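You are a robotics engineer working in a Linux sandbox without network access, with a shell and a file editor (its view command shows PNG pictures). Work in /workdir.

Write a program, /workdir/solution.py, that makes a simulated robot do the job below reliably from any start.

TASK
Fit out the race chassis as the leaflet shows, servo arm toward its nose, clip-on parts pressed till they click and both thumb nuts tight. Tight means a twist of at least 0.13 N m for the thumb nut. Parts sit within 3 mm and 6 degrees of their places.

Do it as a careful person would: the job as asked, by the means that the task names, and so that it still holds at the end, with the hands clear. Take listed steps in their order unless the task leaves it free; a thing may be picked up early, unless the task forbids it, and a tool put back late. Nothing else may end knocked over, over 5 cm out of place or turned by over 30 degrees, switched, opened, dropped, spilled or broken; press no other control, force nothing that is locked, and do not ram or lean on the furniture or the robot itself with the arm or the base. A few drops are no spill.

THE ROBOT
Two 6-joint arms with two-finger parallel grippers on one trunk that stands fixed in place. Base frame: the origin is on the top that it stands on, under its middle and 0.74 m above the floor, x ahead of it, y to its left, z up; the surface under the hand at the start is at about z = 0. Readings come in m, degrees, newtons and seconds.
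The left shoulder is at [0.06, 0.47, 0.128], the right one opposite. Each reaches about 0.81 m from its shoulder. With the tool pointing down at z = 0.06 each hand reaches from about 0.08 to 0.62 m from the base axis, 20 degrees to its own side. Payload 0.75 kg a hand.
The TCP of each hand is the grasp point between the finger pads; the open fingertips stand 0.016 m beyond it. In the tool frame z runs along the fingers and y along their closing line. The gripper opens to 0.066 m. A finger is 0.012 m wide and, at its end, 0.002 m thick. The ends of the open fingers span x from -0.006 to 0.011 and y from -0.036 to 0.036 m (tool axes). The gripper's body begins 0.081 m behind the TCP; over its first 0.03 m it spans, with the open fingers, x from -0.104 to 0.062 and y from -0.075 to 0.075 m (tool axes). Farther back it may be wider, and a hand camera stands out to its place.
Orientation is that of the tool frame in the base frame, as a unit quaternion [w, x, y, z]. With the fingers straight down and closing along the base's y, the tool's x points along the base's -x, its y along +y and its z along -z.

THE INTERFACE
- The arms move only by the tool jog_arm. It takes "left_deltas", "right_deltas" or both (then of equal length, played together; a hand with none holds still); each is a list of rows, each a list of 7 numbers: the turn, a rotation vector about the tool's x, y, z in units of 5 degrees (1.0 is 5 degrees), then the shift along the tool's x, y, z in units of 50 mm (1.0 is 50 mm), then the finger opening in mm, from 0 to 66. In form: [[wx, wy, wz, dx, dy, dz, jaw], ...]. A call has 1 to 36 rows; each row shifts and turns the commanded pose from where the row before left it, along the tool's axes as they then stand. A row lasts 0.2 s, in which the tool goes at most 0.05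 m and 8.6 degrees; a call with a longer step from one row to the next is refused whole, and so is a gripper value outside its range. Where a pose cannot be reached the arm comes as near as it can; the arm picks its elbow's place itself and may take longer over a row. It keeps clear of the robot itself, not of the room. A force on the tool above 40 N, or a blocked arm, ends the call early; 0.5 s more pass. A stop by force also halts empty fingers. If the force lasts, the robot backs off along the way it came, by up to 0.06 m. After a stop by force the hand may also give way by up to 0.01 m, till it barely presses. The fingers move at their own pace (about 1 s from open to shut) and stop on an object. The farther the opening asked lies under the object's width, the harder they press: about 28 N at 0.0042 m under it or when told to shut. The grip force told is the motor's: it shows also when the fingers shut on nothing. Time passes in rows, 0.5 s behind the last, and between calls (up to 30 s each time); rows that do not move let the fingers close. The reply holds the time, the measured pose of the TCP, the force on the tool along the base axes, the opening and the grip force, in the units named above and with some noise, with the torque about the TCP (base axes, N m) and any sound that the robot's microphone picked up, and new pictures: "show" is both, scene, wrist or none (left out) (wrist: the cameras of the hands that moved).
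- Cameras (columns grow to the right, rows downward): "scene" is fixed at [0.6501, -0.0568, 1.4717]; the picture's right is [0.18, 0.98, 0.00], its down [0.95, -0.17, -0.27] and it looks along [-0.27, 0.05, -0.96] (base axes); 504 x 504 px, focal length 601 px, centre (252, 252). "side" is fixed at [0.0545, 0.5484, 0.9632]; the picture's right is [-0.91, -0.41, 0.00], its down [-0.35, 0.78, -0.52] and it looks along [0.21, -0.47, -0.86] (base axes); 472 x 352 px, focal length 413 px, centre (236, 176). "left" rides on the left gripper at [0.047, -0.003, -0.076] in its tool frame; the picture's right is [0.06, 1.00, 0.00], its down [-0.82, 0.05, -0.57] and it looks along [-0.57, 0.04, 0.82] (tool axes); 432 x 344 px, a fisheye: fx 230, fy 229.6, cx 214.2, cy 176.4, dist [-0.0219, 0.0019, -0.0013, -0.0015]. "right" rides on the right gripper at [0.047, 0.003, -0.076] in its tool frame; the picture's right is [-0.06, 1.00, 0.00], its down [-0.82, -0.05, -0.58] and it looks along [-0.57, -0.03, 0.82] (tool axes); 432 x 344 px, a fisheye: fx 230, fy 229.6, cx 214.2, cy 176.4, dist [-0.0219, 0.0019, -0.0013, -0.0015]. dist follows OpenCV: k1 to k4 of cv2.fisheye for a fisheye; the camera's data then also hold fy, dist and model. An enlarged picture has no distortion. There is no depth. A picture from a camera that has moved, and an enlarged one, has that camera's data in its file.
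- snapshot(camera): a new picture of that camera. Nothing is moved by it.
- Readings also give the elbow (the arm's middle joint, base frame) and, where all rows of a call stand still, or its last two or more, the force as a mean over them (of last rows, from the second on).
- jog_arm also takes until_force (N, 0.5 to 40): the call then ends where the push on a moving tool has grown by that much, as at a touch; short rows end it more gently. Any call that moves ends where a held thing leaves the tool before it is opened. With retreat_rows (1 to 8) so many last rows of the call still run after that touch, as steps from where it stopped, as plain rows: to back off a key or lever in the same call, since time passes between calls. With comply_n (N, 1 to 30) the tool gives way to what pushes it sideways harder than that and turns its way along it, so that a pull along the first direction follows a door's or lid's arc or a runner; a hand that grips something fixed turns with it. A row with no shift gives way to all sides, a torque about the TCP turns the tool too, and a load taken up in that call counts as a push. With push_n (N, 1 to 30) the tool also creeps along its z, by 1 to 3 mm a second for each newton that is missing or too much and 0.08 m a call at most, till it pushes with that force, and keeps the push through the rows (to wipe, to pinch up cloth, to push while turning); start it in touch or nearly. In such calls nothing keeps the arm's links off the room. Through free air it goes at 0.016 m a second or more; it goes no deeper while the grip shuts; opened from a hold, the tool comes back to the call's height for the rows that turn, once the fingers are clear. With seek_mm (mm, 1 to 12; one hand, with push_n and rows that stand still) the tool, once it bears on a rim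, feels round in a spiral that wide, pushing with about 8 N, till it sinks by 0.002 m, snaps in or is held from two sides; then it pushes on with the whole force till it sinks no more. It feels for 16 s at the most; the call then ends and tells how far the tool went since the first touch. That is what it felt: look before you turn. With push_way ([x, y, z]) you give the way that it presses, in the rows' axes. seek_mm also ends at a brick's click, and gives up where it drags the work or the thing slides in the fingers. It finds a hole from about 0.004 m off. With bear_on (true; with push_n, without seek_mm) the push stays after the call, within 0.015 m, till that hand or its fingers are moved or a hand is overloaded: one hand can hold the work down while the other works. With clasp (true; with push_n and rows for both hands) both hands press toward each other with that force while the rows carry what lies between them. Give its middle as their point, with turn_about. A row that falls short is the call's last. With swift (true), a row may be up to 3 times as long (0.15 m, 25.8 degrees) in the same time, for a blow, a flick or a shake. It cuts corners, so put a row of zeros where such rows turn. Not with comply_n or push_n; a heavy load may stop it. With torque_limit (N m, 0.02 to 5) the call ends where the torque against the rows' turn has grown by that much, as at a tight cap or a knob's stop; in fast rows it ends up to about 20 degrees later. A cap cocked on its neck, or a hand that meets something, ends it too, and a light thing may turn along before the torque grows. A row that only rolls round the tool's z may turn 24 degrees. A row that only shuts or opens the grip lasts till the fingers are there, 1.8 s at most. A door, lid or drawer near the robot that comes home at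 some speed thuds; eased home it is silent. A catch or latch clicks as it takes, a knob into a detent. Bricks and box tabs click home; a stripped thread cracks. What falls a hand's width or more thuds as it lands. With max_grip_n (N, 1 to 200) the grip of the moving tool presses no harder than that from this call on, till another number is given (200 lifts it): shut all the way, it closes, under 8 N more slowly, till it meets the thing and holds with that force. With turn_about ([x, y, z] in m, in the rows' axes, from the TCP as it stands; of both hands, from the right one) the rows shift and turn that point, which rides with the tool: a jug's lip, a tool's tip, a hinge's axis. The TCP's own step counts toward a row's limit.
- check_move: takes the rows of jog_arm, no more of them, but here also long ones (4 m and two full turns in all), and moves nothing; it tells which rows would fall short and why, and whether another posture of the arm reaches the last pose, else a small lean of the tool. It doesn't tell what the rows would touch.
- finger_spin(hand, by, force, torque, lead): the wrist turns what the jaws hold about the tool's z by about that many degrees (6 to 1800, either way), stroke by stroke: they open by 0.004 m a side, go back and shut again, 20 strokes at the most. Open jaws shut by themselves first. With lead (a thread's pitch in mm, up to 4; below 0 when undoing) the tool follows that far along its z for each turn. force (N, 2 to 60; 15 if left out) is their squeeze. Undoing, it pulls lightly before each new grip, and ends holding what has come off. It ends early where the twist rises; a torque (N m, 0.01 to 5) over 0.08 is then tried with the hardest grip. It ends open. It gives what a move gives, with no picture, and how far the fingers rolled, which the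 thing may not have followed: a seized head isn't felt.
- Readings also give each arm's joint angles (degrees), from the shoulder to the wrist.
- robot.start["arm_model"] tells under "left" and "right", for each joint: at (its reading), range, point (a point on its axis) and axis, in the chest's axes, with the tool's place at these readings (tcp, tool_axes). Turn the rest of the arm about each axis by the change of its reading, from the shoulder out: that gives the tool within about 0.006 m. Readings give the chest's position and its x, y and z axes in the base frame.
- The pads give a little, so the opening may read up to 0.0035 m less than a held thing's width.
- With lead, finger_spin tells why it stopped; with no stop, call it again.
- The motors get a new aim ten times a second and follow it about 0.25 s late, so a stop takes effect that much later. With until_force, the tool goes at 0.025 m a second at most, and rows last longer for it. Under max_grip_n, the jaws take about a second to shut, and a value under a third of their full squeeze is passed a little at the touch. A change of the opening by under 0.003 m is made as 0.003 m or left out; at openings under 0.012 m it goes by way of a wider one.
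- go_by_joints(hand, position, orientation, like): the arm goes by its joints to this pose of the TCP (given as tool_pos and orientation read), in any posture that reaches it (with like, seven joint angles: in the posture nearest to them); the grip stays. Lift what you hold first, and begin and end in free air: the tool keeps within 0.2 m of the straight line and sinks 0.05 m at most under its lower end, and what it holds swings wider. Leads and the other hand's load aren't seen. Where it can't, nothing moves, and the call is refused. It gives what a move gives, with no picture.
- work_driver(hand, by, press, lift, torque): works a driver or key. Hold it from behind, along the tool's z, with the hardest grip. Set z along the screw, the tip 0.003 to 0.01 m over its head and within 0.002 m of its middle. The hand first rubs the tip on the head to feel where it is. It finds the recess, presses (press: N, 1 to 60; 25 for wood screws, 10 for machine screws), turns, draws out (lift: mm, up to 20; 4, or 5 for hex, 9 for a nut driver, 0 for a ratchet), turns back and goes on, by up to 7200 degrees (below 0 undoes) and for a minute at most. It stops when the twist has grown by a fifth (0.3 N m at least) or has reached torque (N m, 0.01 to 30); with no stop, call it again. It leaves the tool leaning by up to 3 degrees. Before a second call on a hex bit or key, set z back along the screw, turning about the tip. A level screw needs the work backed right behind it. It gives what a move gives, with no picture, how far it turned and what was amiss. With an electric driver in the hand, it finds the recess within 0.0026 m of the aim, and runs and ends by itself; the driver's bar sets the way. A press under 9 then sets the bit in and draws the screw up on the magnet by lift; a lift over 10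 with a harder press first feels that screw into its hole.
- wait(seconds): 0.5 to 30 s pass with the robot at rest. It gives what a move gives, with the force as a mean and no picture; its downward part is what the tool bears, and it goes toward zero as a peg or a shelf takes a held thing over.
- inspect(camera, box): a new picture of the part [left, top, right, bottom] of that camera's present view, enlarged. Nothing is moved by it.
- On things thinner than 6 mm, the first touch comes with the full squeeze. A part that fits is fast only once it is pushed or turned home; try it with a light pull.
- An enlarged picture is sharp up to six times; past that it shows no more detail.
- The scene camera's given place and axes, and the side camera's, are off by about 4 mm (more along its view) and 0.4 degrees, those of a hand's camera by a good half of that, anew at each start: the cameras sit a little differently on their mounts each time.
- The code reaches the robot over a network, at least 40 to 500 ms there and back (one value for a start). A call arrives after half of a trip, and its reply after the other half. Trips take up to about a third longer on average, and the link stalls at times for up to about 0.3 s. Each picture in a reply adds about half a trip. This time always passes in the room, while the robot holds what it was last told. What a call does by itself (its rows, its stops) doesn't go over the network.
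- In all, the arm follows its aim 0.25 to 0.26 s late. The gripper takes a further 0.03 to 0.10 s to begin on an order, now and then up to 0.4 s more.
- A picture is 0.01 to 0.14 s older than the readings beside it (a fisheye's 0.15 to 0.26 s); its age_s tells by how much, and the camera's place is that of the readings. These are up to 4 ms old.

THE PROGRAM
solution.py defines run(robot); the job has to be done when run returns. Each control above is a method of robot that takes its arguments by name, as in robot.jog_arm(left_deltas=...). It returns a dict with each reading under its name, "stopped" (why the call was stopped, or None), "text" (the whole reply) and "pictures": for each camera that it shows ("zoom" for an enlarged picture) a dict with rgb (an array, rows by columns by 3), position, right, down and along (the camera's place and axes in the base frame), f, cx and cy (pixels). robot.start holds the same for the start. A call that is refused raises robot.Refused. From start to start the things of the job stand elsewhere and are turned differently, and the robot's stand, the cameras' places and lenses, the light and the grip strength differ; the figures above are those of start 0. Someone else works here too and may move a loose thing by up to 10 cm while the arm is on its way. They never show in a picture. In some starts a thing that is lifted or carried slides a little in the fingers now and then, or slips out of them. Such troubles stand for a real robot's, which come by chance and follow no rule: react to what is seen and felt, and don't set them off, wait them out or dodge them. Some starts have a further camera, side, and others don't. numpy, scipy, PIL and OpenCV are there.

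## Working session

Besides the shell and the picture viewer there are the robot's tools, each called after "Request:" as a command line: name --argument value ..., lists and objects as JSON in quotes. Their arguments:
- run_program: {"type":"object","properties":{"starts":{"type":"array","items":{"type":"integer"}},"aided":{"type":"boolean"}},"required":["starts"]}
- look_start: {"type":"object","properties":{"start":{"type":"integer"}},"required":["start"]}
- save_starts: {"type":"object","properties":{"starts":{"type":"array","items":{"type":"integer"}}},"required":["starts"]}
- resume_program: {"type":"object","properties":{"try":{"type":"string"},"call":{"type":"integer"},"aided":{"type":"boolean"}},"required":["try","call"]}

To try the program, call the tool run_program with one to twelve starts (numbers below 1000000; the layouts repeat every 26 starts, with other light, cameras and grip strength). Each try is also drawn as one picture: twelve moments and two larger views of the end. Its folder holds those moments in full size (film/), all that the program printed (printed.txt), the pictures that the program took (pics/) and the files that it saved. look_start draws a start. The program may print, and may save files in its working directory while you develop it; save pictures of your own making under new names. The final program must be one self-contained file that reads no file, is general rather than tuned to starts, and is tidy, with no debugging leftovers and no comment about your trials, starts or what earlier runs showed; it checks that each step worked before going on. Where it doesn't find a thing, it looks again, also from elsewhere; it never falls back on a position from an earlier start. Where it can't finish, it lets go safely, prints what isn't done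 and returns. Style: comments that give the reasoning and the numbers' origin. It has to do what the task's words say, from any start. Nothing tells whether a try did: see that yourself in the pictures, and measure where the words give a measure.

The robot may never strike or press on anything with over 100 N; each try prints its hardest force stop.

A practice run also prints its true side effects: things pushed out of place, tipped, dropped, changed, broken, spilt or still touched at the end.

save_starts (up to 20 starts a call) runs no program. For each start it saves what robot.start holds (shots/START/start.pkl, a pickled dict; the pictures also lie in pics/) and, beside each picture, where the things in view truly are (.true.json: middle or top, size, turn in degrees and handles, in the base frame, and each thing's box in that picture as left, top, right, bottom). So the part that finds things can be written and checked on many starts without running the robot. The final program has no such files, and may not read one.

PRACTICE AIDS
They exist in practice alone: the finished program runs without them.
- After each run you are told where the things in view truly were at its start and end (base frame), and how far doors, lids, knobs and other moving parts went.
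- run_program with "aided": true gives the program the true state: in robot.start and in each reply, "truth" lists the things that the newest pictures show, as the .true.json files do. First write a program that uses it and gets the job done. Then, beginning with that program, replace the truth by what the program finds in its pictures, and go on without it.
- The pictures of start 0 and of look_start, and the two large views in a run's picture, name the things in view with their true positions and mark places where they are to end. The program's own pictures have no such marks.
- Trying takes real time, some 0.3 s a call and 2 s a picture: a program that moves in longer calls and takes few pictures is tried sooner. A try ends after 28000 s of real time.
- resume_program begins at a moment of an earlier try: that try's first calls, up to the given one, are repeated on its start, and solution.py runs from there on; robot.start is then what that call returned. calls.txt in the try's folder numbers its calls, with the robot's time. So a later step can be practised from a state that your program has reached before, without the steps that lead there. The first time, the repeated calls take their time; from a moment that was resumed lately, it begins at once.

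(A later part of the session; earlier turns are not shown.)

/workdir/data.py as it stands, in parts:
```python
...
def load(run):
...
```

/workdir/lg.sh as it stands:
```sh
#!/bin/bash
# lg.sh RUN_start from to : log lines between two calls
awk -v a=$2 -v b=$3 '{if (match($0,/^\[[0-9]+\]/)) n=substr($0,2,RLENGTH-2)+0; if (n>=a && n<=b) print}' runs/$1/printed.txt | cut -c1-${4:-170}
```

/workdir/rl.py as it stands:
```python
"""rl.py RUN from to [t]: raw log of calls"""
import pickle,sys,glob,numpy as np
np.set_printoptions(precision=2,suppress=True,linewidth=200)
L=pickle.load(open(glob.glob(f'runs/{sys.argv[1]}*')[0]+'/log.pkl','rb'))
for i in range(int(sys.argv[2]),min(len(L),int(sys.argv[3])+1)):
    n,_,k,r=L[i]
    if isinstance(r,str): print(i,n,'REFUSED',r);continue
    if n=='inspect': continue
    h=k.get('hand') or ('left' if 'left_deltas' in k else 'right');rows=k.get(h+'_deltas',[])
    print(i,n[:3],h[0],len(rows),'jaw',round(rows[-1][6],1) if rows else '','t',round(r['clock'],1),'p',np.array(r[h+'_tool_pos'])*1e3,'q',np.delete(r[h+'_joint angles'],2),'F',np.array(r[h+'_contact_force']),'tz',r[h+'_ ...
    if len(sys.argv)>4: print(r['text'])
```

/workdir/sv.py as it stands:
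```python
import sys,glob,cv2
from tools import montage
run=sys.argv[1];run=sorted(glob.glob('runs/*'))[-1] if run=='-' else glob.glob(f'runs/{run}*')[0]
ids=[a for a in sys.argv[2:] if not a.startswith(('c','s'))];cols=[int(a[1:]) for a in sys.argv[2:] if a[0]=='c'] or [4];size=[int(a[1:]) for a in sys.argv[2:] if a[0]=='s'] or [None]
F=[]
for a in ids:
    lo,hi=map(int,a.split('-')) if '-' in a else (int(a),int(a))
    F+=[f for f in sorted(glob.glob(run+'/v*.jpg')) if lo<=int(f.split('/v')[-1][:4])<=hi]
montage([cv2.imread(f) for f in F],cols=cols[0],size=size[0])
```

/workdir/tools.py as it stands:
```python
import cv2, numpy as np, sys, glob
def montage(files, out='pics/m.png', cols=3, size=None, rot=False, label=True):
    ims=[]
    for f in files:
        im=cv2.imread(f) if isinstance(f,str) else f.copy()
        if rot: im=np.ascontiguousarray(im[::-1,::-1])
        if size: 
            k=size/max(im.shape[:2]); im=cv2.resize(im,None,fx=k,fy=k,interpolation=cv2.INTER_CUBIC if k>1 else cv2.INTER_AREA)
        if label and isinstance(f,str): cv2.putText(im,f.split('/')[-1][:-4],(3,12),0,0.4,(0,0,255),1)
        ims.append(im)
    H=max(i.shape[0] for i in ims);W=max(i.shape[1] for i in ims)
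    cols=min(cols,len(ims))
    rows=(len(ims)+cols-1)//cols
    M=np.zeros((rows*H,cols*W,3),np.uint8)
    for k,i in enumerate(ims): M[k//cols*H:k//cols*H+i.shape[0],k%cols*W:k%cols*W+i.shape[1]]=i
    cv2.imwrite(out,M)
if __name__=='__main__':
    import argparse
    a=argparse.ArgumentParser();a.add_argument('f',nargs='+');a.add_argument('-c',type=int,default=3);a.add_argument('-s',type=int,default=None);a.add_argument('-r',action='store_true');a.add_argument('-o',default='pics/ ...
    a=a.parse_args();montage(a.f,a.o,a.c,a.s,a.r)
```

```bash
cd /workdir && ./lg.sh 032_start31 780 1100 150; echo ======; ./lg.sh 032_start3 425 670 150
```

```text
[780] hover 0.33 [ 2.68  0.01 -0.95 -0.43 -0.65  0.55]
nut: it isn't where it was; trying again
[786] spot green [522.93 291.86  15.  ] 281 True 0.06
[790] identify ['nut'] nut 0.48 [523.66 290.67   9.  ] 89.69
[790]    way 0.48 False 89.7 67.4
[790] plan nut left stage 90 13.02 lean 100.0 pad [0. 0. 7.] w 18.6 ground -0.45 tilts 10.89 10.0
[795] hover 0.46 [-1.77  0.06 -1.    0.14  0.32 -0.45]
[800] at grasp [-0.    0.02 -0.2  -0.16  0.2  -0.11]
[802] width 17.5 18.6 28.4
[804] in hand 0.29 [-0.62 -0.28  1.1  -0.25 -0.27  0.13]  17.5
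[808] in hand 0.46 [-6.61  0.49 -1.77 -0.23 -0.08  0.48] SLID 17.5
[810] set down [-0.48 -0.05  0.06  0.24 -0.37 -0.44]
[813] plan nut left stage 20 8.05 lean -55.0 pad [0. 0. 7.] w 18.6 ground 0.0 tilts 35.0 35.0
[821] identify ['nut'] nut 0.54 [152.35  -1.34   9.71] 89.54
[821]    way 0.63 False 89.87 118.36
[821] plan nut left stage 20 8.77 lean 60.0 pad [0. 0. 9.] w 18.6 ground 0.57 tilts 29.98 40.89
[825] hover 0.67 [ 0.17  0.04 -0.1   0.18  0.44 -0.19]
[830] at grasp [-0.22 -0.14 -0.07  0.44 -0.19 -0.1 ]
[832] width 17.8 18.6 28.3
[834] in hand 0.68 [ 0.07 -0.   -0.08 -0.38 -0.27 -0.14]  17.8
[838] in hand 0.55 [ 0.24  0.59 -0.    0.11 -0.03  0.09]  17.8
[840] set down [-0.38  0.    0.2  -0.2  -1.1   0.17]
[843] plan nut left seat 0.0 lean 0.0 pad [0. 0. 7.] w 18.6 ground 0.0 tilts 0.0 0.15
[851] identify ['nut'] nut 0.56 [156.18 101.25   7.09] 0.56
[851]    way 0.56 False 0.56 16.64
[851] plan nut left seat 0.0 lean 0.0 pad [0. 0. 7.] w 18.6 ground 0.53 tilts 0.56 0.15
[855] hover 0.62 [ 0.17 -0.3   0.01 -0.39 -0.17  0.29]
[860] at grasp [-0.13  0.07 -0.06  0.03 -0.51  0.22]
[862] width 17.8 18.6 27.7
[864] in hand 0.55 [ 0.19 -0.19 -0.34 -0.01 -0.25  0.36]  17.8
[868] in hand 0.56 [-0.02  0.19 -0.01 -0.08  0.    0.01]  17.8
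[869] chassis 0.63 302 [ 0.07  0.09 -0.02 -0.53 -0.57  0.91]
[870] over seat [ 0.02  0.17 -0.19 -0.31 -0.4  16.8 ]
[871] in hand 0.55 [ 0.04  0.06  0.03  0.02 -0.   -0.03]  17.8
[872] chassis 0.67 278 [ 0.02 -0.01 -0.09  0.05 -0.02 -0.01]
[879] over seat [ 0.13 -0.02  0.26 -0.29  0.15 14.34]
[880] pressed 2 [-0.06 -0.09 -0.12  0.34  0.59  5.44] [ 5.5 -6.1 14.4] []
[882] in hand 0.52 [-0.14 -0.5  -1.25  0.13 -0.03 -0.08]  17.5
[883] chassis 0.65 272 [ 0.05  0.01  0.11  0.13  0.04 -0.19]
[883] seated 0.73 5.72 0.56
[891] chassis 0.66 270 [ 0.06 -0.01  0.02  0.14  0.4  -0.1 ]
[892] nut 0.59 [-0.01  0.04  9.35  0.15 -0.32  6.25]
[903] stroke None [-0.02 -0.28 -0.8 ] 17.5 0.03
[907] nut 0.31 [-0.02 -0.04 10.84 -0.26 -1.85  7.16]
[915] stroke None [ 1.65  1.33 -1.2 ] 17.5 0.01
[919] nut 0.54 [ 0.    0.02 11.08  0.3  -0.44  4.56]
[924] stroke None [ 0.1   0.32 -0.59] 17.8 0.03
[928] nut 0.32 [-0.02 -0.02 -9.8  -0.35 -2.19  6.17]
[936] stroke None [ 1.95  1.12 -0.91] 17.3 0.04
[940] nut 0.26 [-0.    0.04 -6.76 -0.03 -1.58  4.76]
nut: it isn't on its stud; trying again
[947] chassis 0.6 576 [ 0.02 -0.02  0.13 -0.74 -0.53  0.18]
[955] identify ['nut'] nut 0.57 [315.77  36.08  66.17] 0.36
[955]    way 0.56 False 0.36 20.01
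[959] chassis 0.67 258 [-0.01 -0.02 -0.02  0.89 -0.23 -0.33]
[960] nut 0.62 [-0.01  0.06 -2.82  0.21 -0.19  3.86]
[966] stroke None [ 0.4   0.63 -0.7 ] 17.8 0.04
[970] nut 0.54 [ 0.    0.04  0.68 -0.02  0.23  2.66]
[975] stroke None [ 0.54  0.29 -0.39] 17.5 0.05
[979] nut 0.53 [0.01 0.04 7.52 0.05 0.31 1.84]
[986] stroke None [ 0.2   0.17 -0.5 ] 17.5 0.02
[990] nut 0.53 [-0.    0.01  9.43  0.01  0.45  1.55]
[993] stroke 171.12 [ 0.04  1.03 -0.1 ] 17.5 -0.19
[997] nut 0.3 [-0.01 -0.06  8.85 -0.38 -1.01  3.05]
nut: stopped in row 8 (left hand): the held thing left the tool; the commanded pose is now the measured one; trying again
[1009] chassis 0.69 265 [-0.03  0.01 -0.18  0.11  0.73  0.08]
[1010] nut 0.59 [-0.01  0.01 10.74  0.18 -0.12  1.34]
[1019] stroke 31.57 [-3.22 -2.99  0.1 ] 16.5 -0.18
[1023] nut 0.32 [-0.05 -0.06  7.94 -0.68 -1.72  3.38]
nut: stopped in row 6 (left hand): the held thing left the tool; the commanded pose is now the measured one; trying again
[1037] chassis 0.72 254 [-0.03  0.06 -0.18 -0.29  1.51  0.07]
[1038] nut 0.55 [-0.   -0.03 10.15  0.27 -0.25  1.43]
[1044] stroke 27.18 [-0.35 -0.01  0.2 ] 17.5 -0.14
[1048] nut 0.5 [ 0.02  0.05  7.35  0.12 -0.22  0.91]
[1054] stroke 2.32 [0.07 0.64 0.09] 17.8 -0.09
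[1062] plan nut left seat 0.88 lean -10.0 pad [0. 0. 9.] w 18.6 ground -0.29 tilts 9.84 9.89
[1065] hover 0.56 [ 0.66  0.07 -0.15  0.61 -0.37  0.43]
[1068] at grasp [ 0.1   0.18 -0.27 -0.11  0.36 -1.21]
[1070] width 17.5 18.6 28.0
[1072] in hand 0.56 [-0.14 -0.18 -0.82  0.07 -0.24  0.28]  17.5
[1076] in hand 0.62 [ 0.07 -0.99  0.73  1.18 -0.02  4.06] SLID 17.5
[1077] chassis 0.68 235 [-0.09  0.12  0.04  0.01 -0.68 -0.1 ]
[1081] over seat [ 0.09  0.01 -0.32 -0.15  0.36 16.35]
[1082] in hand 0.61 [-0.02  0.01  0.04  0.   -0.01  0.05]  17.5
[1083] chassis 0.67 267 [ 0.01  0.01 -0.08 -0.12  0.1  -0.53]
[1087] over seat [-0.02  0.03 -0.1  -0.16 -0.09 12.54]
[1088] pressed 2 [ 0.11 -0.08 -0.18 -0.03  0.17  5.83] [-4.9  6.1  7. ] []
[1090] in hand 0.55 [ 0.08 -0.63 -0.01  0.13 -0.01 -0.11]  17.5
[1091] chassis 0.62 251 [ 0.05  0.08 -0.11  0.23 -0.13  0.1 ]
[1091] seated 0.58 5.82 0.66
[1098] chassis 0.66 296 [ 0.12 -0.11 -0.08 -0.46 -0.06  0.22]
[1099] nut 0.57 [-0.03 -0.07 -7.65  0.41  0.12  6.21]
======
[425] over seat [ 0.09 -0.    0.36 -0.1   1.17  6.09]
[426] pressed 2 [ 0.13 -0.02 -0.3  -0.52  0.61 -0.23] [ 0.6 -0.8  6.7] []
[427] pressed 6 [ 0.02 -0.11 -0.23 -0.37  0.78 -0.41] [ 0.2 -1.7 10.3] []
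[428] pressed 10 [ 0.31 -0.5  -0.32 -0.37  0.94 -0.43] [ 6.8 -9.3 17.9] []
[429] pressed 14 [ 0.38 -0.47 -0.6  -0.19  1.49 -0.36] [  5.3 -10.9  17.4] []
[431] in hand 0.73 [-0.05 -1.32  0.57 -0.03  0.06 -0.08]  14.6
[432] chassis 0.67 298 [ 0.05 -0.04  0.05 -0.11  0.37  0.12]
[432] seated 0.98 -0.03 1.84
[439] top press left 6 [ 0.12  0.03  0.01 -0.07  1.16  0.82] [-2.5  4.2  8.6] []
[440] top press left 12 [ 0.21  0.11  0.01 -0.38  1.59  0.61] [-2.4  3.5 15.6] []
[441] top press left 17 [ 0.29  0.17  0.   -0.78  1.89  0.7 ] [  8.9 -12.6  27.5] []
[442] top press left 21 [ 0.27  0.15  0.01 -0.78  2.19  0.6 ] [ 10.4 -12.3  31.7] []
servo arm: stopped in row 9 (left hand): the force on the tool passed its limit at 40 N (the readings are from after the stop); the commanded pose is 
[450] chassis 0.71 527 [ 0.1  -0.1  -0.1  -0.06 -0.03 -0.03]
[458] identify ['servo arm'] servo arm 0.8 [385.25   0.74  74.12] 0.23
[458]    way 0.8 False 0.24 3.02
[461] top press left 6 [ 0.26 -0.24 -0.18  0.39  1.66  0.55] [-1.8  2.4 13.2] []
[462] top press left 12 [ 0.35 -0.16 -0.14  0.18  2.18  0.43] [  7.5 -11.4  22.6] []
[463] top press left 17 [ 0.56  0.08 -0.14 -0.58  2.84  0.28] [-2.4  3.2 20.2] []
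[464] top press left 21 [ 0.47  0.06 -0.12 -0.66  3.11  0.21] [ 12.2 -16.3  32.2] []
[465] top press left 25 [ 0.54  0.2  -0.11 -0.99  3.54  0.18] [  9.9 -14.5  35.1] []
[475] top press right 6 [-0.05  0.08  0.37 -1.39 -0.11  1.79] [-4.6 -7.8  6.4] []
[476] top press right 12 [-0.01  0.1   0.35 -1.27 -0.07  1.39] [ 4.5  6.9 18.7] []
[477] top press right 17 [-0.28  0.12  0.41 -1.7  -1.05  1.3 ] [ 1.3  0.7 21.1] []
[478] top press right 21 [-0.29  0.11  0.42 -2.21 -1.45  1.39] [ 0.6 -0.1 22.9] []
[479] top press right 25 [-0.09  0.17  0.44 -2.23 -1.3   1.28] [ 6.2 10.5 30.6] []
[483] chassis 0.86 292 [-0.02 -0.02  0.03  0.62 -0.06  0.59]
[484] sits 0.62 0.37 0.38 0.28
[484] plan servo arm right seat 0.42 lean -10.0 pad [0.  0.  6.5] w 16.0 ground 67.61 tilts 10.23 10.22
[492] identify ['servo arm'] servo arm 0.79 [384.49   1.72  75.46] 0.3
[492]    way 0.79 False 0.3 5.76
[492] plan servo arm right seat 0.41 lean -10.0 pad [0.  0.  6.5] w 16.0 ground 68.87 tilts 9.94 10.22
[496] hover 0.81 [-0.18  0.32 -0.17 -0.04 -0.01  0.09]
[501] at grasp [ 0.1   0.1   0.23 -0.88  0.27  0.72]
[503] width 14.6 16.0 29.3
[505] in hand 0.77 [ 0.26 -0.48 -0.88 -0.07  0.04  0.02]  14.6
[509] in hand 0.75 [ 0.08 -0.08 -0.   -0.01 -0.04  0.07]  14.6
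[510] chassis 0.78 212 [-0.04  0.   -0.05  0.13  0.32 -0.43]
[517] over seat [ 0.03  0.02 -0.04 -0.31  0.18 10.41]
[518] in hand 0.77 [ 0.12  0.01 -0.14  0.    0.02 -0.01]  14.6
[519] chassis 0.77 213 [ 0.02 -0.02 -0.    0.24  0.13  0.55]
[528] over seat [ 0.18 -0.21 -0.03  0.92  0.51  6.77]
[529] pressed 2 [-0.17 -0.01  0.25 -0.2  -1.01  0.08] [-2.2 -3.5  3.2] []
[530] pressed 6 [-0.04  0.04  0.15 -0.1  -0.66 -0.11] [ 1.8  1.7 10.9] []
[531] pressed 10 [-0.45 -0.19  0.37 -0.14 -1.13 -0.32] [ 0.1  0.6 12. ] []
[532] pressed 14 [-0.54 -0.19  0.31 -0.23 -1.64 -1.61] [ 5.2  9.8 18. ] []
[534] in hand 0.76 [-1.11 -1.74 -1.36 -0.83  0.22 -1.33]  14.5
[535] chassis 0.77 216 [-0.02  0.09 -0.03 -0.07 -0.05 -0.27]
[535] seated 1.21 0.32 2.29
[542] top press right 6 [-0.04  0.11 -0.01 -0.65 -0.9   0.85] [ 5.9  9.6 17.1] []
[543] top press right 12 [-0.05  0.12 -0.02 -1.06 -1.78  0.95] [ 1.9  1.8 16.7] []
[544] top press right 17 [-0.28  0.18 -0.01 -1.38 -2.34  0.85] [ 5.1  8.2 24.2] []
[545] top press right 21 [-0.42  0.29 -0.01 -1.91 -2.87  0.67] [-0.1 -0.9 21.1] []
[546] top press right 25 [-0.36  0.26  0.   -1.8  -2.46  0.46] [ 8.9 12.3 31.8] []
[555] top press left 6 [ 0.2   0.05 -0.29 -0.11  1.5  -0.01] [-1.7  3.  13.9] []
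[556] top press left 12 [ 0.3   0.12 -0.29 -0.43  2.03 -0.12] [  8.4 -10.8  23.8] []
[557] top press left 17 [ 0.46  0.18 -0.28 -0.62  2.85 -0.05] [ 2.1 -1.5 24.2] []
[558] top press left 21 [ 0.5   0.13 -0.29 -0.91  3.26 -0.15] [ 3.9 -4.  28.4] []
servo arm: stopped in row 10 (left hand): the force on the tool passed its limit at 40 N (the readings are from after the stop); the commanded pose is
[566] chassis 0.7 508 [ 0.09 -0.08  0.08 -0.99 -0.65 -0.39]
[574] identify ['servo arm'] servo arm 0.81 [385.43   0.39  74.52] 0.17
[574]    way 0.81 False 0.16 2.46
[578] top press left 6 [ 0.13 -0.05 -0.04  0.5   0.97  0.69] [ 2.7 -3.7 15.5] []
[579] top press left 12 [ 0.35  0.04 -0.15 -0.21  1.82  0.37] [ 5.8 -9.5 21.6] []
[580] top press left 17 [ 0.39  0.11  0.01 -0.59  3.23  0.56] [ 0.4  2.2 20.2] []
[581] top press left 21 [ 0.63 -0.   -0.25 -0.68  3.28  0.43] [ 1.6 -1.5 27. ] []
servo arm: stopped in row 10 (left hand): the force on the tool passed its limit at 40 N (the readings are from after the stop); the commanded pose is
[589] chassis 0.71 519 [-0.03 -0.06 -0.02 -0.02  0.06  0.1 ]
[597] identify ['servo arm'] servo arm 0.79 [385.37   0.31  74.32] 0.21
[597]    way 0.79 False 0.21 2.79
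[602] top press left 6 [ 0.19 -0.02 -0.18  0.23  0.82  0.68] [ 3.  -4.5 16.6] []
[603] top press left 12 [ 0.22  0.06 -0.23 -0.18  1.32  0.58] [ 3.  -6.5 21.5] []
[604] top press left 17 [ 0.23  0.07 -0.19 -0.58  1.52  0.28] [  7.2 -10.3  27.2] []
[605] top press left 21 [ 0.57  0.28 -0.12 -0.9   3.3   0.41] [ 8.1 -9.1 28.8] []
[606] top press left 25 [ 0.57  0.21 -0.13 -0.51  2.52  0.12] [  8.4 -11.4  33.7] []
[617] top press right 6 [ 0.07 -0.21  0.12  0.02 -0.23  1.61] [ 1.8  1.4 11.5] []
[618] top press right 12 [ 0.02 -0.1   0.11 -0.22 -0.44  1.42] [ 4.7  6.  19.7] []
[619] top press right 17 [-0.05 -0.11  0.11 -0.53 -1.25  1.21] [ 9.6 14.8 25.1] []
[620] top press right 21 [-0.09 -0.02  0.11 -1.06 -1.55  1.22] [ 2.9  2.7 24.3] []
servo arm: stopped in row 9 (right hand): the force on the tool passed its limit at 40 N (the readings are from after the stop); the commanded pose is
[628] chassis 0.75 324 [-0.01  0.03 -0.02  0.91  0.23  0.2 ]
[636] identify ['servo arm'] servo arm 0.79 [384.86   1.53  75.68] 0.34
[636]    way 0.79 False 0.35 7.4
[636] plan servo arm right seat 0.41 lean -10.0 pad [0.  0.  6.5] w 16.0 ground 69.1 tilts 9.97 10.24
[640] hover 0.84 [-0.37  0.35 -0.18  0.1   0.19 -0.29]
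[643] at grasp [ 0.08 -0.08  0.23 -0.01  0.22  1.05]
[645] width 14.6 16.0 28.5
[647] in hand 0.76 [-0.13 -0.37 -0.06  0.76 -0.08  0.29]  14.6
[651] in hand 0.77 [-0.08  0.    0.04 -0.04  0.02  0.1 ]  14.6
[652] chassis 0.78 215 [ 0.01  0.06 -0.03 -0.29  0.2   0.32]
[658] over seat [-0.05  0.   -0.05 -0.09 -0.34  9.97]
[659] in hand 0.77 [ 0.23 -0.03 -0.13 -0.01 -0.02  0.04]  14.6
[660] chassis 0.78 203 [-0.05  0.   -0.06  0.34 -0.07 -0.29]
[661] over seat [-0.04  0.03 -0.31  0.35  0.03  6.65]
[662] pressed 2 [ 0.15 -0.02  0.08  0.06  0.42  0.15] [-1.1 -1.8  6.3] []
[663] pressed 6 [ 0.19 -0.16  0.09  0.1   0.23 -0.05] [ 3.   4.8 12.9] []
[664] pressed 10 [-0.26  0.05  0.16 -0.28 -1.01 -0.03] [-6.4 -7.  10.5] []
[665] pressed 14 [-0.5  -0.16  0.22 -0.31 -1.9  -2.94] [ 8.  12.3 18.9] []
[667] in hand 0.79 [-0.29 -4.54 -3.07 -0.98  0.46 -3.38] SLID 14.5
[668] chassis 0.79 193 [-0.04  0.02  0.1  -0.01 -0.03  0.01]
[668] seated 1.1 0.77 5.34
```

```bash
cd /workdir && ./lg.sh 032_start3 405 425 150; echo ...; ./lg.sh 032_start3 668 770 150; python - <<'EOF'
import pickle
L=pickle.load(open('/workdir/runs/032_start3/log.pkl','rb'))
for i,l in enumerate(L):
    if i and not isinstance(l[3],str) and l[3].get('heard'): print(i,l[0],l[3]['heard'])
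EOF
grep -n "servo" runs/032_start3/printed.txt | tail -5 | cut -c1-300
```

```text
[408] over seat [ 0.11 -0.16 -0.42  0.22  0.16  6.64]
[409] pressed 2 [-0.24 -0.36 -0.11  0.84 -0.98  3.6 ] [ 1.4 -1.8 11. ] []
[410] pressed 6 [-0.19 -0.43 -0.2   0.95 -0.97  3.5 ] [ 1.4 -2.  14.5] []
[411] pressed 10 [-0.29 -0.61 -0.06  1.13 -0.69  3.72] [ 5.3 -6.7 19.4] []
[412] pressed 14 [ 0.32 -1.02 -0.49  0.53  0.37  3.25] [ 3.  -6.7 19.2] []
[414] in hand 0.74 [ 0.33  1.63 -0.15 -0.37 -0.04 -0.38]  14.6
[415] chassis 0.71 281 [-0.05  0.05  0.03 -0.73  0.64 -0.52]
[415] seated 1.63 4.18 1.76
[417] in hand 0.73 [-0.11 -0.1  -0.03 -0.05  0.01  0.1 ]  14.6
[418] chassis 0.73 279 [-0.05  0.05 -0.07  0.28 -0.22 -0.58]
[422] over seat [-0.13 -0.03  0.02  0.06  0.52 10.05]
[423] in hand 0.75 [-0.04 -0.03  0.04  0.01  0.   -0.03]  14.6
[424] chassis 0.71 295 [ 0.27 -0.01  0.1  -0.13  0.1   1.3 ]
[425] over seat [ 0.09 -0.    0.36 -0.1   1.17  6.09]
...
[668] chassis 0.79 193 [-0.04  0.02  0.1  -0.01 -0.03  0.01]
[668] seated 1.1 0.77 5.34
[675] top press right 6 [ 0.24 -0.28  0.14  0.24 -0.66  1.25] [-1.3  0.4 11.3] []
[676] top press right 12 [ 0.15 -0.18  0.11 -0.18 -0.88  1.16] [ 7.7 11.4 20.1] []
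[677] top press right 17 [-0.05 -0.1   0.11 -0.43 -1.73  0.57] [10.  13.9 25.7] []
[678] top press right 21 [-0.2   0.09  0.12 -1.5  -2.46  1.08] [-2.5 -4.3 21.5] []
[679] top press right 25 [-0.05 -0.09  0.13 -1.23 -2.02  0.77] [ 9.6 15.  32.5] []
[691] top press left 6 [0.04 0.03 0.13 1.09 0.8  0.35] [  8.  -10.4  17.1] []
[692] top press left 12 [0.16 0.   0.12 0.22 2.54 0.24] [ 10.9 -12.3  22.1] []
[693] top press left 17 [0.38 0.1  0.12 0.1  2.88 0.3 ] [-1.8  2.3 20.1] []
[694] top press left 21 [0.53 0.09 0.14 0.07 2.84 0.17] [ 2.5 -1.9 25.2] []
[695] top press left 25 [ 0.45  0.13 -0.1  -0.03  3.11  0.18] [ 4.5 -7.7 30.3] []
[699] chassis 0.73 802 [-0.24  0.   -0.07 -0.79 -0.56 -1.13]
[700] sits 0.81 0.54 0.82 1.72
[700] plan servo arm right seat 0.4 lean -10.0 pad [0.  0.  6.5] w 16.0 ground 68.03 tilts 10.16 9.93
[709] identify ['servo arm'] servo arm 0.81 [385.54   0.9   75.27] 0.24
[709]    way 0.81 False 0.24 -2.32
[709] plan servo arm right seat 0.4 lean -10.0 pad [0.  0.  6.5] w 16.0 ground 68.68 tilts 10.03 9.93
[713] hover 0.82 [-0.2  -0.16 -0.28  0.02 -0.04 -0.14]
[720] at grasp [ 0.12 -0.03  0.04  0.07  0.68  0.22]
[722] width 14.5 16.0 28.4
[724] in hand 0.76 [-0.29 -0.24 -1.21  0.27  0.12  0.26]  14.5
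[728] in hand 0.74 [ 0.06  0.04 -0.08  0.03  0.02 -0.04]  14.5
[729] chassis 0.76 233 [ 0.07 -0.02  0.02  0.64  0.56  0.87]
[731] over seat [-0.09 -0.14  0.2  -0.38  0.09  8.99]
[732] in hand 0.76 [ 0.05  0.06 -0.12  0.05 -0.01 -0.01]  14.5
[733] chassis 0.78 208 [ 0.05 -0.03  0.05  0.17  0.43  0.48]
[737] over seat [-0.04 -0.02  0.25 -0.08  0.06  6.34]
[738] pressed 2 [ 0.    0.02  0.12  0.01 -0.04 -0.16] [ 6.3  9.3 11.9] []
[739] pressed 6 [-0.09 -0.08  0.23 -0.15 -0.15 -0.27] [ 8.4 11.  16.3] []
[740] pressed 10 [-0.58 -0.03  0.33 -0.59 -1.43 -0.06] [-3.7 -3.7 10.4] []
[741] pressed 14 [-0.64 -0.12  0.34 -0.73 -1.73 -2.36] [ 3.7  6.8 18. ] []
[743] in hand 0.76 [-0.57 -2.2  -1.88 -0.64  0.22 -2.48] SLID 14.6
[744] chassis 0.73 227 [ 0.03  0.07 -0.03 -0.31 -0.52 -0.08]
[744] seated 1.29 -0.32 2.8
[748] chassis 0.79 242 [ 0.02 -0.05  0.08  0.17  0.3   0.2 ]
[749] sits 0.74 1.02 -1.25 2.38
[753] plan motor right seat 1.64 lean 5.0 pad [ 0.   0.  17.5] w 36.0 ground -3.13 tilts 8.16 5.1
[756] hover 0.75 [ 0.02 -0.37 -0.24  0.33 -0.05 -0.29]
[760] at grasp [-0.16 -0.22  0.12 -0.29 -0.37  0.68]
[762] width 35.1 36.0 28.7
[764] in hand 0.7 [-0.05 -0.3   0.23 -0.22 -0.17 -0.62]  35.1
[768] in hand 0.7 [-0.23 -0.07 -0.23 -0.01  0.03 -0.16]  35.1
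[769] chassis 0.73 349 [ 0.08  0.04 -0.   -0.67 -0.44 -0.55]
333 jog_arm snap
371 jog_arm snap
742 go_by_joints snap
838 jog_arm snap
1352 jog_arm snap
264:[636] identify ['servo arm'] servo arm 0.79 [384.86   1.53  75.68] 0.34
266:[636] plan servo arm right seat 0.41 lean -10.0 pad [0.  0.  6.5] w 16.0 ground 69.1 tilts 9.97 10.24
296:[700] plan servo arm right seat 0.4 lean -10.0 pad [0.  0.  6.5] w 16.0 ground 68.03 tilts 10.16 9.93
297:[709] identify ['servo arm'] servo arm 0.81 [385.54   0.9   75.27] 0.24
299:[709] plan servo arm right seat 0.4 lean -10.0 pad [0.  0.  6.5] w 16.0 ground 68.68 tilts 10.03 9.93
```

```bash
cd /workdir && python sv.py 032_start3 431-432 457-458 484 491-492 534 573-574 667 743 760 c5 s256
```

```text
(no output)
```

View /workdir/pics/m.png

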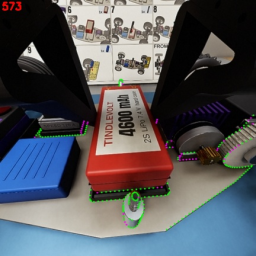

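```bash
cd /workdir && sed -i "s|glob.glob(f'runs/{run}\*')\[0\]|sorted(glob.glob(f'runs/{run}*'))[0]|" sv.py && sed -i "s|glob.glob(f'runs/{sys.argv\[1\]}\*')\[0\]|sorted(glob.glob(f'runs/{sys.argv[1]}*'))[0]|" rl.py && python sv.py 032_start3 414 431-432 457-458 484 491-492 534 573-574 667 743 749 c5 s256; python rl.py 032_start3 736 746 | cut -c1-200; python rl.py 032_start3 436 444 | cut -c1-200
```

```text
736 go_ r 0 jaw  t 1415.4 p [382.3   1.8  95. ] q [ 54.7  39.1  57.1   2.8  73.  -22. ] F [-1.1 -2.7 -6. ] tz -0.02 w 14.5 29.1  
737 go_ r 0 jaw  t 1416.3 p [381.8   1.4  93.8] q [ 54.7  39.   57.4   2.8  72.8 -22.1] F [11.7 16.   0.9] tz 0.0 w 14.5 29.3  
738 jog r 5 jaw 0.0 t 1418.0 p [381.9   1.3  87.3] q [ 54.7  39.2  58.4   2.9  71.7 -22.1] F [ 6.3  9.3 11.9] tz 0.03 w 14.5 29.1  
739 jog r 4 jaw 0.0 t 1419.4 p [381.7   1.2  87.2] q [ 54.8  39.2  58.4   2.8  71.6 -22.1] F [ 8.4 11.  16.3] tz 0.01 w 14.5 29.0  
740 jog r 5 jaw 0.0 t 1421.1 p [381.3   0.1  87.4] q [ 54.8  39.3  58.2   2.5  72.2 -22.1] F [-3.7 -3.7 10.4] tz 0.01 w 14.5 28.4  
741 jog r 6 jaw 0.0 t 1423.0 p [381.1  -0.2  85.1] q [ 54.8  39.3  58.6   2.4  71.7 -22.1] F [ 3.7  6.8 18. ] tz -0.04 w 14.6 28.9  
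742 go_ r 0 jaw  t 1423.9 p [381.   -0.4  84.6] q [ 54.8  39.3  58.6   2.4  71.7 -22.1] F [0.4 0.  5.9] tz 0.01 w 14.6 28.5 snap 
745 go_ r 0 jaw  t 1425.7 p [381.   -0.3  84.6] q [ 54.8  39.3  58.7   2.4  71.7 -22.1] F [1.2 0.6 6. ] tz -0.05 w 14.6 29.1  
746 jog r 3 jaw 22.0 t 1427.2 p [380.3  -0.4  82.5] q [ 54.8  39.3  59.    2.6  71.5 -22.1] F [4.4 6.7 7.9] tz 0.01 w 21.6 0.4  
436 jog l 4 jaw 22.0 t 872.3 p [386.6   7.5 168.8] q [ 53.3  35.   50.7   4.3  81.  -22.1] F [-0.3  0.7 -5.7] tz 0.08 w 21.6 0.2  
437 jog l 9 jaw 0.0 t 874.8 p [386.7   6.1 168.4] q [ 55.1  41.6  38.1  -0.6  92.1 -34. ] F [-10.   13.9  -5.1] tz 0.04 w 0.0 22.1  
438 jog l 8 jaw 0.0 t 877.1 p [386.    6.3 105.6] q [ 55.2  40.1  52.9  -0.9  78.8 -33.8] F [ 12.4 -16.7   1.9] tz 0.02 w 0.0 22.8  
439 jog l 7 jaw 0.0 t 879.1 p [386.    6.8  96.1] q [ 55.1  40.2  54.5  -0.8  77.1 -33.9] F [-2.5  4.2  8.6] tz 0.01 w 0.0 22.5  
440 jog l 5 jaw 0.0 t 880.8 p [385.7   7.2  95.9] q [ 55.1  40.2  54.6  -0.8  77.2 -33.9] F [-2.4  3.5 15.6] tz -0.01 w 0.0 22.0  
441 jog l 7 jaw 0.0 t 882.9 p [385.3   7.5  96. ] q [ 55.1  40.2  54.6  -0.8  77.3 -33.9] F [  8.9 -12.6  27.5] tz 0.0 w 0.0 23.2  
442 jog l 8 jaw 0.0 t 885.2 p [385.3   7.8  95.9] q [ 55.1  40.1  54.8  -0.8  77.2 -33.9] F [ 10.4 -12.3  31.7] tz 0.0 w 0.0 23.2  
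443 jog l 9 jaw 0.0 t 887.6 p [385.2   7.8  96.3] q [ 55.2  40.   55.   -0.9  77.  -33.9] F [ 2.5 -3.8  4. ] tz 0.01 w 0.1 0.2  stopped in row 9 (left hand): the force on the tool passed i
444 go_ l 0 jaw  t 888.5 p [385.2   7.6  96.5] q [ 55.2  39.9  55.   -0.9  77.  -33.9] F [-1.3  2.2  5.7] tz 0.01 w 0.0 0.0  
```

View /workdir/pics/m.png

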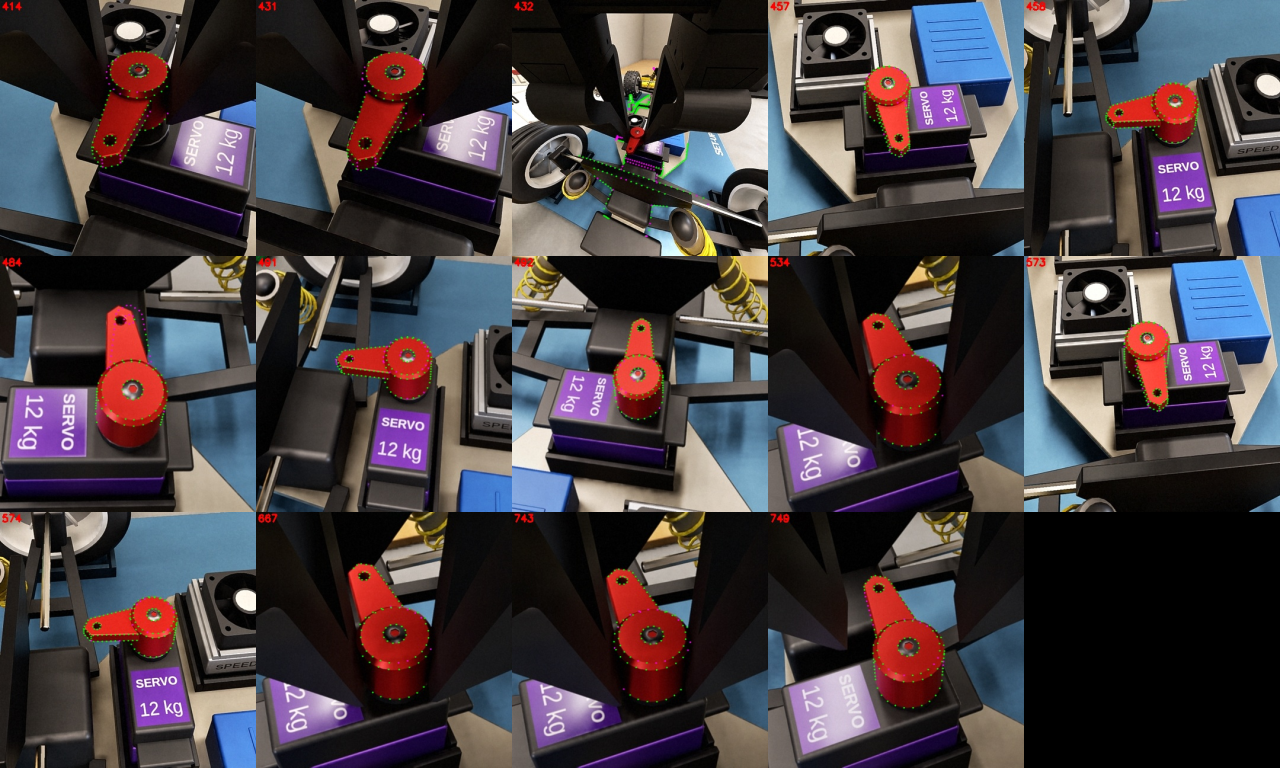

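```bash
cd /workdir && for d in runs/028* runs/030* runs/032*; do echo "== $d"; awk '/ plan /{part=$3" "$4; if($3!="servo"&&$3!="heat"&&$3!="speed")part=$3} /pressed|top press/{ if (part ~ /fan|cover|servo arm|heat|clamp/) {s=$0; n=split(s,a,"[][]"); f=a[6]; split(f,ff," "); g=a[4]; split(g,gg," "); lab=($2=="top")?"T" substr($4,1,1) $5:$3; if (part!=last) printf "\n   %s:",part; last=part; printf " %s(%.0f,z%.1f)%s",lab,ff[3],gg[6],(s ~ /snap/)?"*":""}}' $d/printed.txt; echo; done | cut -c1-420
```

```text
== runs/028_start27

== runs/028_start28

   fan: 2(8,z1.3) 6(17,z1.0) 10(18,z0.9) 14(21,z-0.2)*
   cover: 2(8,z1.4) 6(16,z1.2) 10(21,z0.2)*
== runs/028_start30

   fan: 2(14,z2.0) 6(11,z2.0) 10(18,z1.9) 14(17,z0.9)*
   cover: 2(10,z0.6) 6(18,z0.3) 10(16,z0.3) 14(21,z-0.6)*
   servo arm: 2(6,z0.5) 6(12,z0.3) 10(16,z0.0) 14(19,z-0.4) 18(20,z-2.2) 21(21,z-4.9)
== runs/028_start31

   fan: 2(12,z0.9) 6(17,z0.8) 10(15,z0.8) 14(22,z-0.1)*
   cover: 2(10,z1.0) 6(11,z1.0) 10(17,z0.9) 14(20,z-0.3)*
== runs/028_start36

   fan: 2(11,z1.6) 6(15,z1.5) 10(14,z1.5) 14(22,z0.6)*
   cover: 2(15,z1.8) 6(17,z1.7) 10(14,z0.7)*
   servo arm: 2(12,z0.9) 6(14,z0.8) 10(17,z0.5)*
   heat sink: 2(-2,z1.2) 6(12,z0.8) 10(12,z0.3) 14(12,z-0.7)*
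== runs/028_start37

   fan: 2(11,z1.3) 6(16,z1.2) 10(13,z1.0) 14(18,z-0.2)*
   cover: 2(14,z1.3) 6(12,z1.3) 10(17,z1.0) 14(20,z0.9) 18(25,z0.1)*
   servo arm: 2(11,z0.9) 6(17,z0.7) 10(17,z0.5) 14(19,z-0.6)*
   heat sink: 2(13,z1.6) 6(15,z1.5) 10(20,z0.5)*
== runs/030_start27

   fan: 2(7,z1.3) 6(11,z1.2) 10(7,z1.0) 14(20,z0.8) 18(23,z0.8) 2(11,z1.6) 6(9,z1.5) 10(20,z1.4) 14(19,z1.2) 18(22,z0.9)* T6[-0.15(0,z3.6)* T1[(0,z3.5)* T1[-0.21(0,z3.3)* T2[(0,z3.2)* T2[-0.15(0,z3.5)*
   cover: 2(6,z0.1) 6(12,z-0.4) 10(16,z-0.5) 14(21,z-1.6)*
   servo arm: 2(8,z0.3) 6(8,z0.0) 10(12,z-0.1) 14(19,z-2.5) T6[-0.23(0,z2.1) T1[-0.07(0,z1.1)*
   heat sink: 2(15,z1.0) 6(11,z1.1) 10(18,z0.1)*
   clamp: 2(10,z1.6) 6(15,z1.5) 10(19,z0.4)*
== runs/030_start28

   fan: 2(10,z2.0) 6(16,z0.7)*
   cover: 2(11,z1.4) 6(16,z1.3) 10(16,z1.2) 14(21,z0.4)*
   servo arm: 2(9,z1.1) 6(10,z1.0) 10(15,z0.8) 14(21,z-0.2)*
   heat sink: 2(11,z1.3) 6(11,z1.2) 10(17,z1.1) 14(17,z0.6)*
   clamp: 2(14,z1.8) 6(16,z0.6)*
== runs/030_start30

   fan: 2(16,z1.1) 6(15,z1.1) 10(20,z0.2)*
   cover: 2(7,z1.2) 6(11,z1.1) 10(15,z-0.1)*
   servo arm: 2(9,z1.5) 6(10,z1.4) 10(14,z1.3) T6[-0.22(0,z1.4)*
   heat sink: 2(8,z1.1) 6(17,z0.8) 10(16,z0.8) 14(24,z-0.2)*
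   clamp: 2(16,z1.3) 6(20,z0.6)*
== runs/030_start31

   fan: 2(9,z1.1) 6(14,z0.7) 10(19,z-0.2)*
   cover: 2(6,z1.0) 6(14,z0.8) 10(20,z0.7) 14(19,z0.7) T6[-0.05(0,z0.5) T1[-0.05(0,z0.2) T1[(0,z-0.9)*
   servo arm: 2(7,z0.5) 6(15,z0.3) 10(13,z0.2) 14(16,z0.1) T6[-0.08(0,z0.6) T1[-0.05(0,z-0.5)*
   heat sink: 2(11,z1.2) 6(15,z1.1) 10(12,z0.1)*
== runs/030_start36

   fan: 2(9,z1.9) 6(16,z0.7)*
   cover: 2(12,z1.7) 6(15,z1.6) 10(17,z0.8)*
   servo arm: 2(12,z1.1) 6(17,z0.9) 10(22,z0.2)*
   heat sink: 2(5,z1.0) 6(13,z0.7) 10(14,z0.7) 14(20,z0.5) 18(18,z0.5)
   clamp: 2(14,z2.2) 6(15,z1.3)*
== runs/030_start37

   fan: 2(7,z0.8) 6(12,z0.4) 10(17,z0.3) 14(18,z-0.8)*
   cover: 2(9,z1.0) 6(16,z0.7) 10(19,z0.5) 14(16,z-0.3)*
   servo arm: 2(9,z0.6) 6(14,z0.4) 10(16,z0.1) 14(13,z-0.8)*
   heat sink: 2(15,z1.4) 6(17,z1.4) 10(17,z1.4) 14(22,z0.2)*
== runs/032_start24

   fan: 2(8,z1.7) 6(16,z1.4) 10(19,z0.8)*
   cover: 2(15,z0.9) 6(15,z0.9) 10(18,z0.9) 14(15,z-0.1)*
   servo arm: 2(9,z1.3) 6(10,z1.2) 10(18,z0.9) 14(14,z-0.2)*
   heat sink: 2(10,z1.2) 6(10,z1.1) 10(14,z0.9) 14(18,z-0.1)*
== runs/032_start27

   fan: 2(12,z3.0) 6(16,z2.2) 10(14,z0.7) 14(16,z0.6) 18(16,z0.3)*
   cover: 2(6,z0.5) 6(8,z0.1) 10(13,z0.1) 14(13,z0.1) 18(16,z-1.3)*
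   servo arm: 2(12,z0.8) 6(12,z0.8) 10(19,z0.3) 14(19,z-0.3) 18(17,z-2.8) Tl6(19,z1.9) Tl12(16,z1.8) Tl17(19,z0.9)*
   heat sink: 2(7,z1.6) 6(15,z1.5) 10(16,z1.4) 14(21,z0.4)*
   clamp: 2(15,z1.7)*
== runs/032_start3

   fan: 2(13,z1.3) 6(17,z1.1) 10(16,z1.0) 14(18,z0.6)*
   cover: 2(7,z-0.3) 6(10,z-0.5) 10(12,z-1.6)*
   servo arm: 2(11,z3.6) 6(14,z3.5) 10(19,z3.7) 14(19,z3.2) 2(7,z-0.2) 6(10,z-0.4) 10(18,z-0.4) 14(17,z-0.4) Tl6(9,z0.8) Tl12(16,z0.6) Tl17(28,z0.7) Tl21(32,z0.6) Tl6(13,z0.6) Tl12(23,z0.4) Tl17(20,z0.3) Tl21(32,z0.2) Tl25(35,z0.2) Tr6(6,z1.8) Tr12(19,z1.4) Tr17(21,z1.3) Tr21(23,z1.4) Tr25(31,z1.3) 2(3,z0.1) 6(11,z-0.1) 10(12,z-0.3) 14(18,z-1.6) Tr6(17,z0.8) Tr12(17,z0.9) Tr17(24,z0.8) Tr21(21,z0.7) Tr25(32,z0.5) Tl6
   heat sink: 2(8,z1.0) 6(17,z0.8) 10(15,z0.8) 14(17,z0.7) Tr6(17,z1.8) Tr12(19,z1.2)*
   clamp: 2(10,z1.2) 6(14,z1.1) 10(20,z0.1)*
== runs/032_start31

   fan: 2(10,z1.7) 6(12,z0.3)*
   cover: 2(10,z0.6) 6(12,z0.6) 10(18,z0.5) 14(19,z0.4)
   servo arm: 2(6,z0.4) 6(15,z0.1) 10(12,z0.1) 14(19,z-1.3) Tl6(15,z0.2) Tl12(19,z-0.8)*
   heat sink: 2(10,z1.3) 6(10,z1.3) 10(16,z1.1) 14(21,z0.1)*
   clamp: 2(16,z1.3) 6(16,z1.3) 10(20,z0.5)*
== runs/032_start37

   fan: 2(9,z1.2) 6(16,z0.8) 10(13,z0.8) 14(17,z0.5)
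   cover: 2(11,z1.3) 6(16,z1.1) 10(19,z1.0) 14(18,z1.0) Tl6(13,z1.0) Tl12(18,z0.8) Tl17(21,z0.0)*
   servo arm: 2(12,z0.6) 6(14,z0.3) 10(15,z0.0)*
   heat sink: 2(15,z2.0) 6(16,z1.9) 10(16,z1.9) 14(15,z0.8)*
== runs/032_start8

   fan: 2(8,z0.8) 6(15,z0.4) 10(15,z0.3) 14(13,z0.1) 18(23,z-1.1)*
   cover: 2(6,z0.8) 6(9,z0.6) 10(18,z0.3) 14(18,z-0.7)*
   servo arm: 2(7,z0.4) 6(11,z0.3) 10(15,z-0.0) 14(18,z0.3) 18(21,z-3.4)*
   heat sink: 2(15,z0.4) 6(13,z0.3) 10(16,z0.2) 14(19,z0.1) 18(24,z-0.7)*
   clamp: 2(10,z1.2) 6(11,z1.2) 10(15,z0.2)*
```

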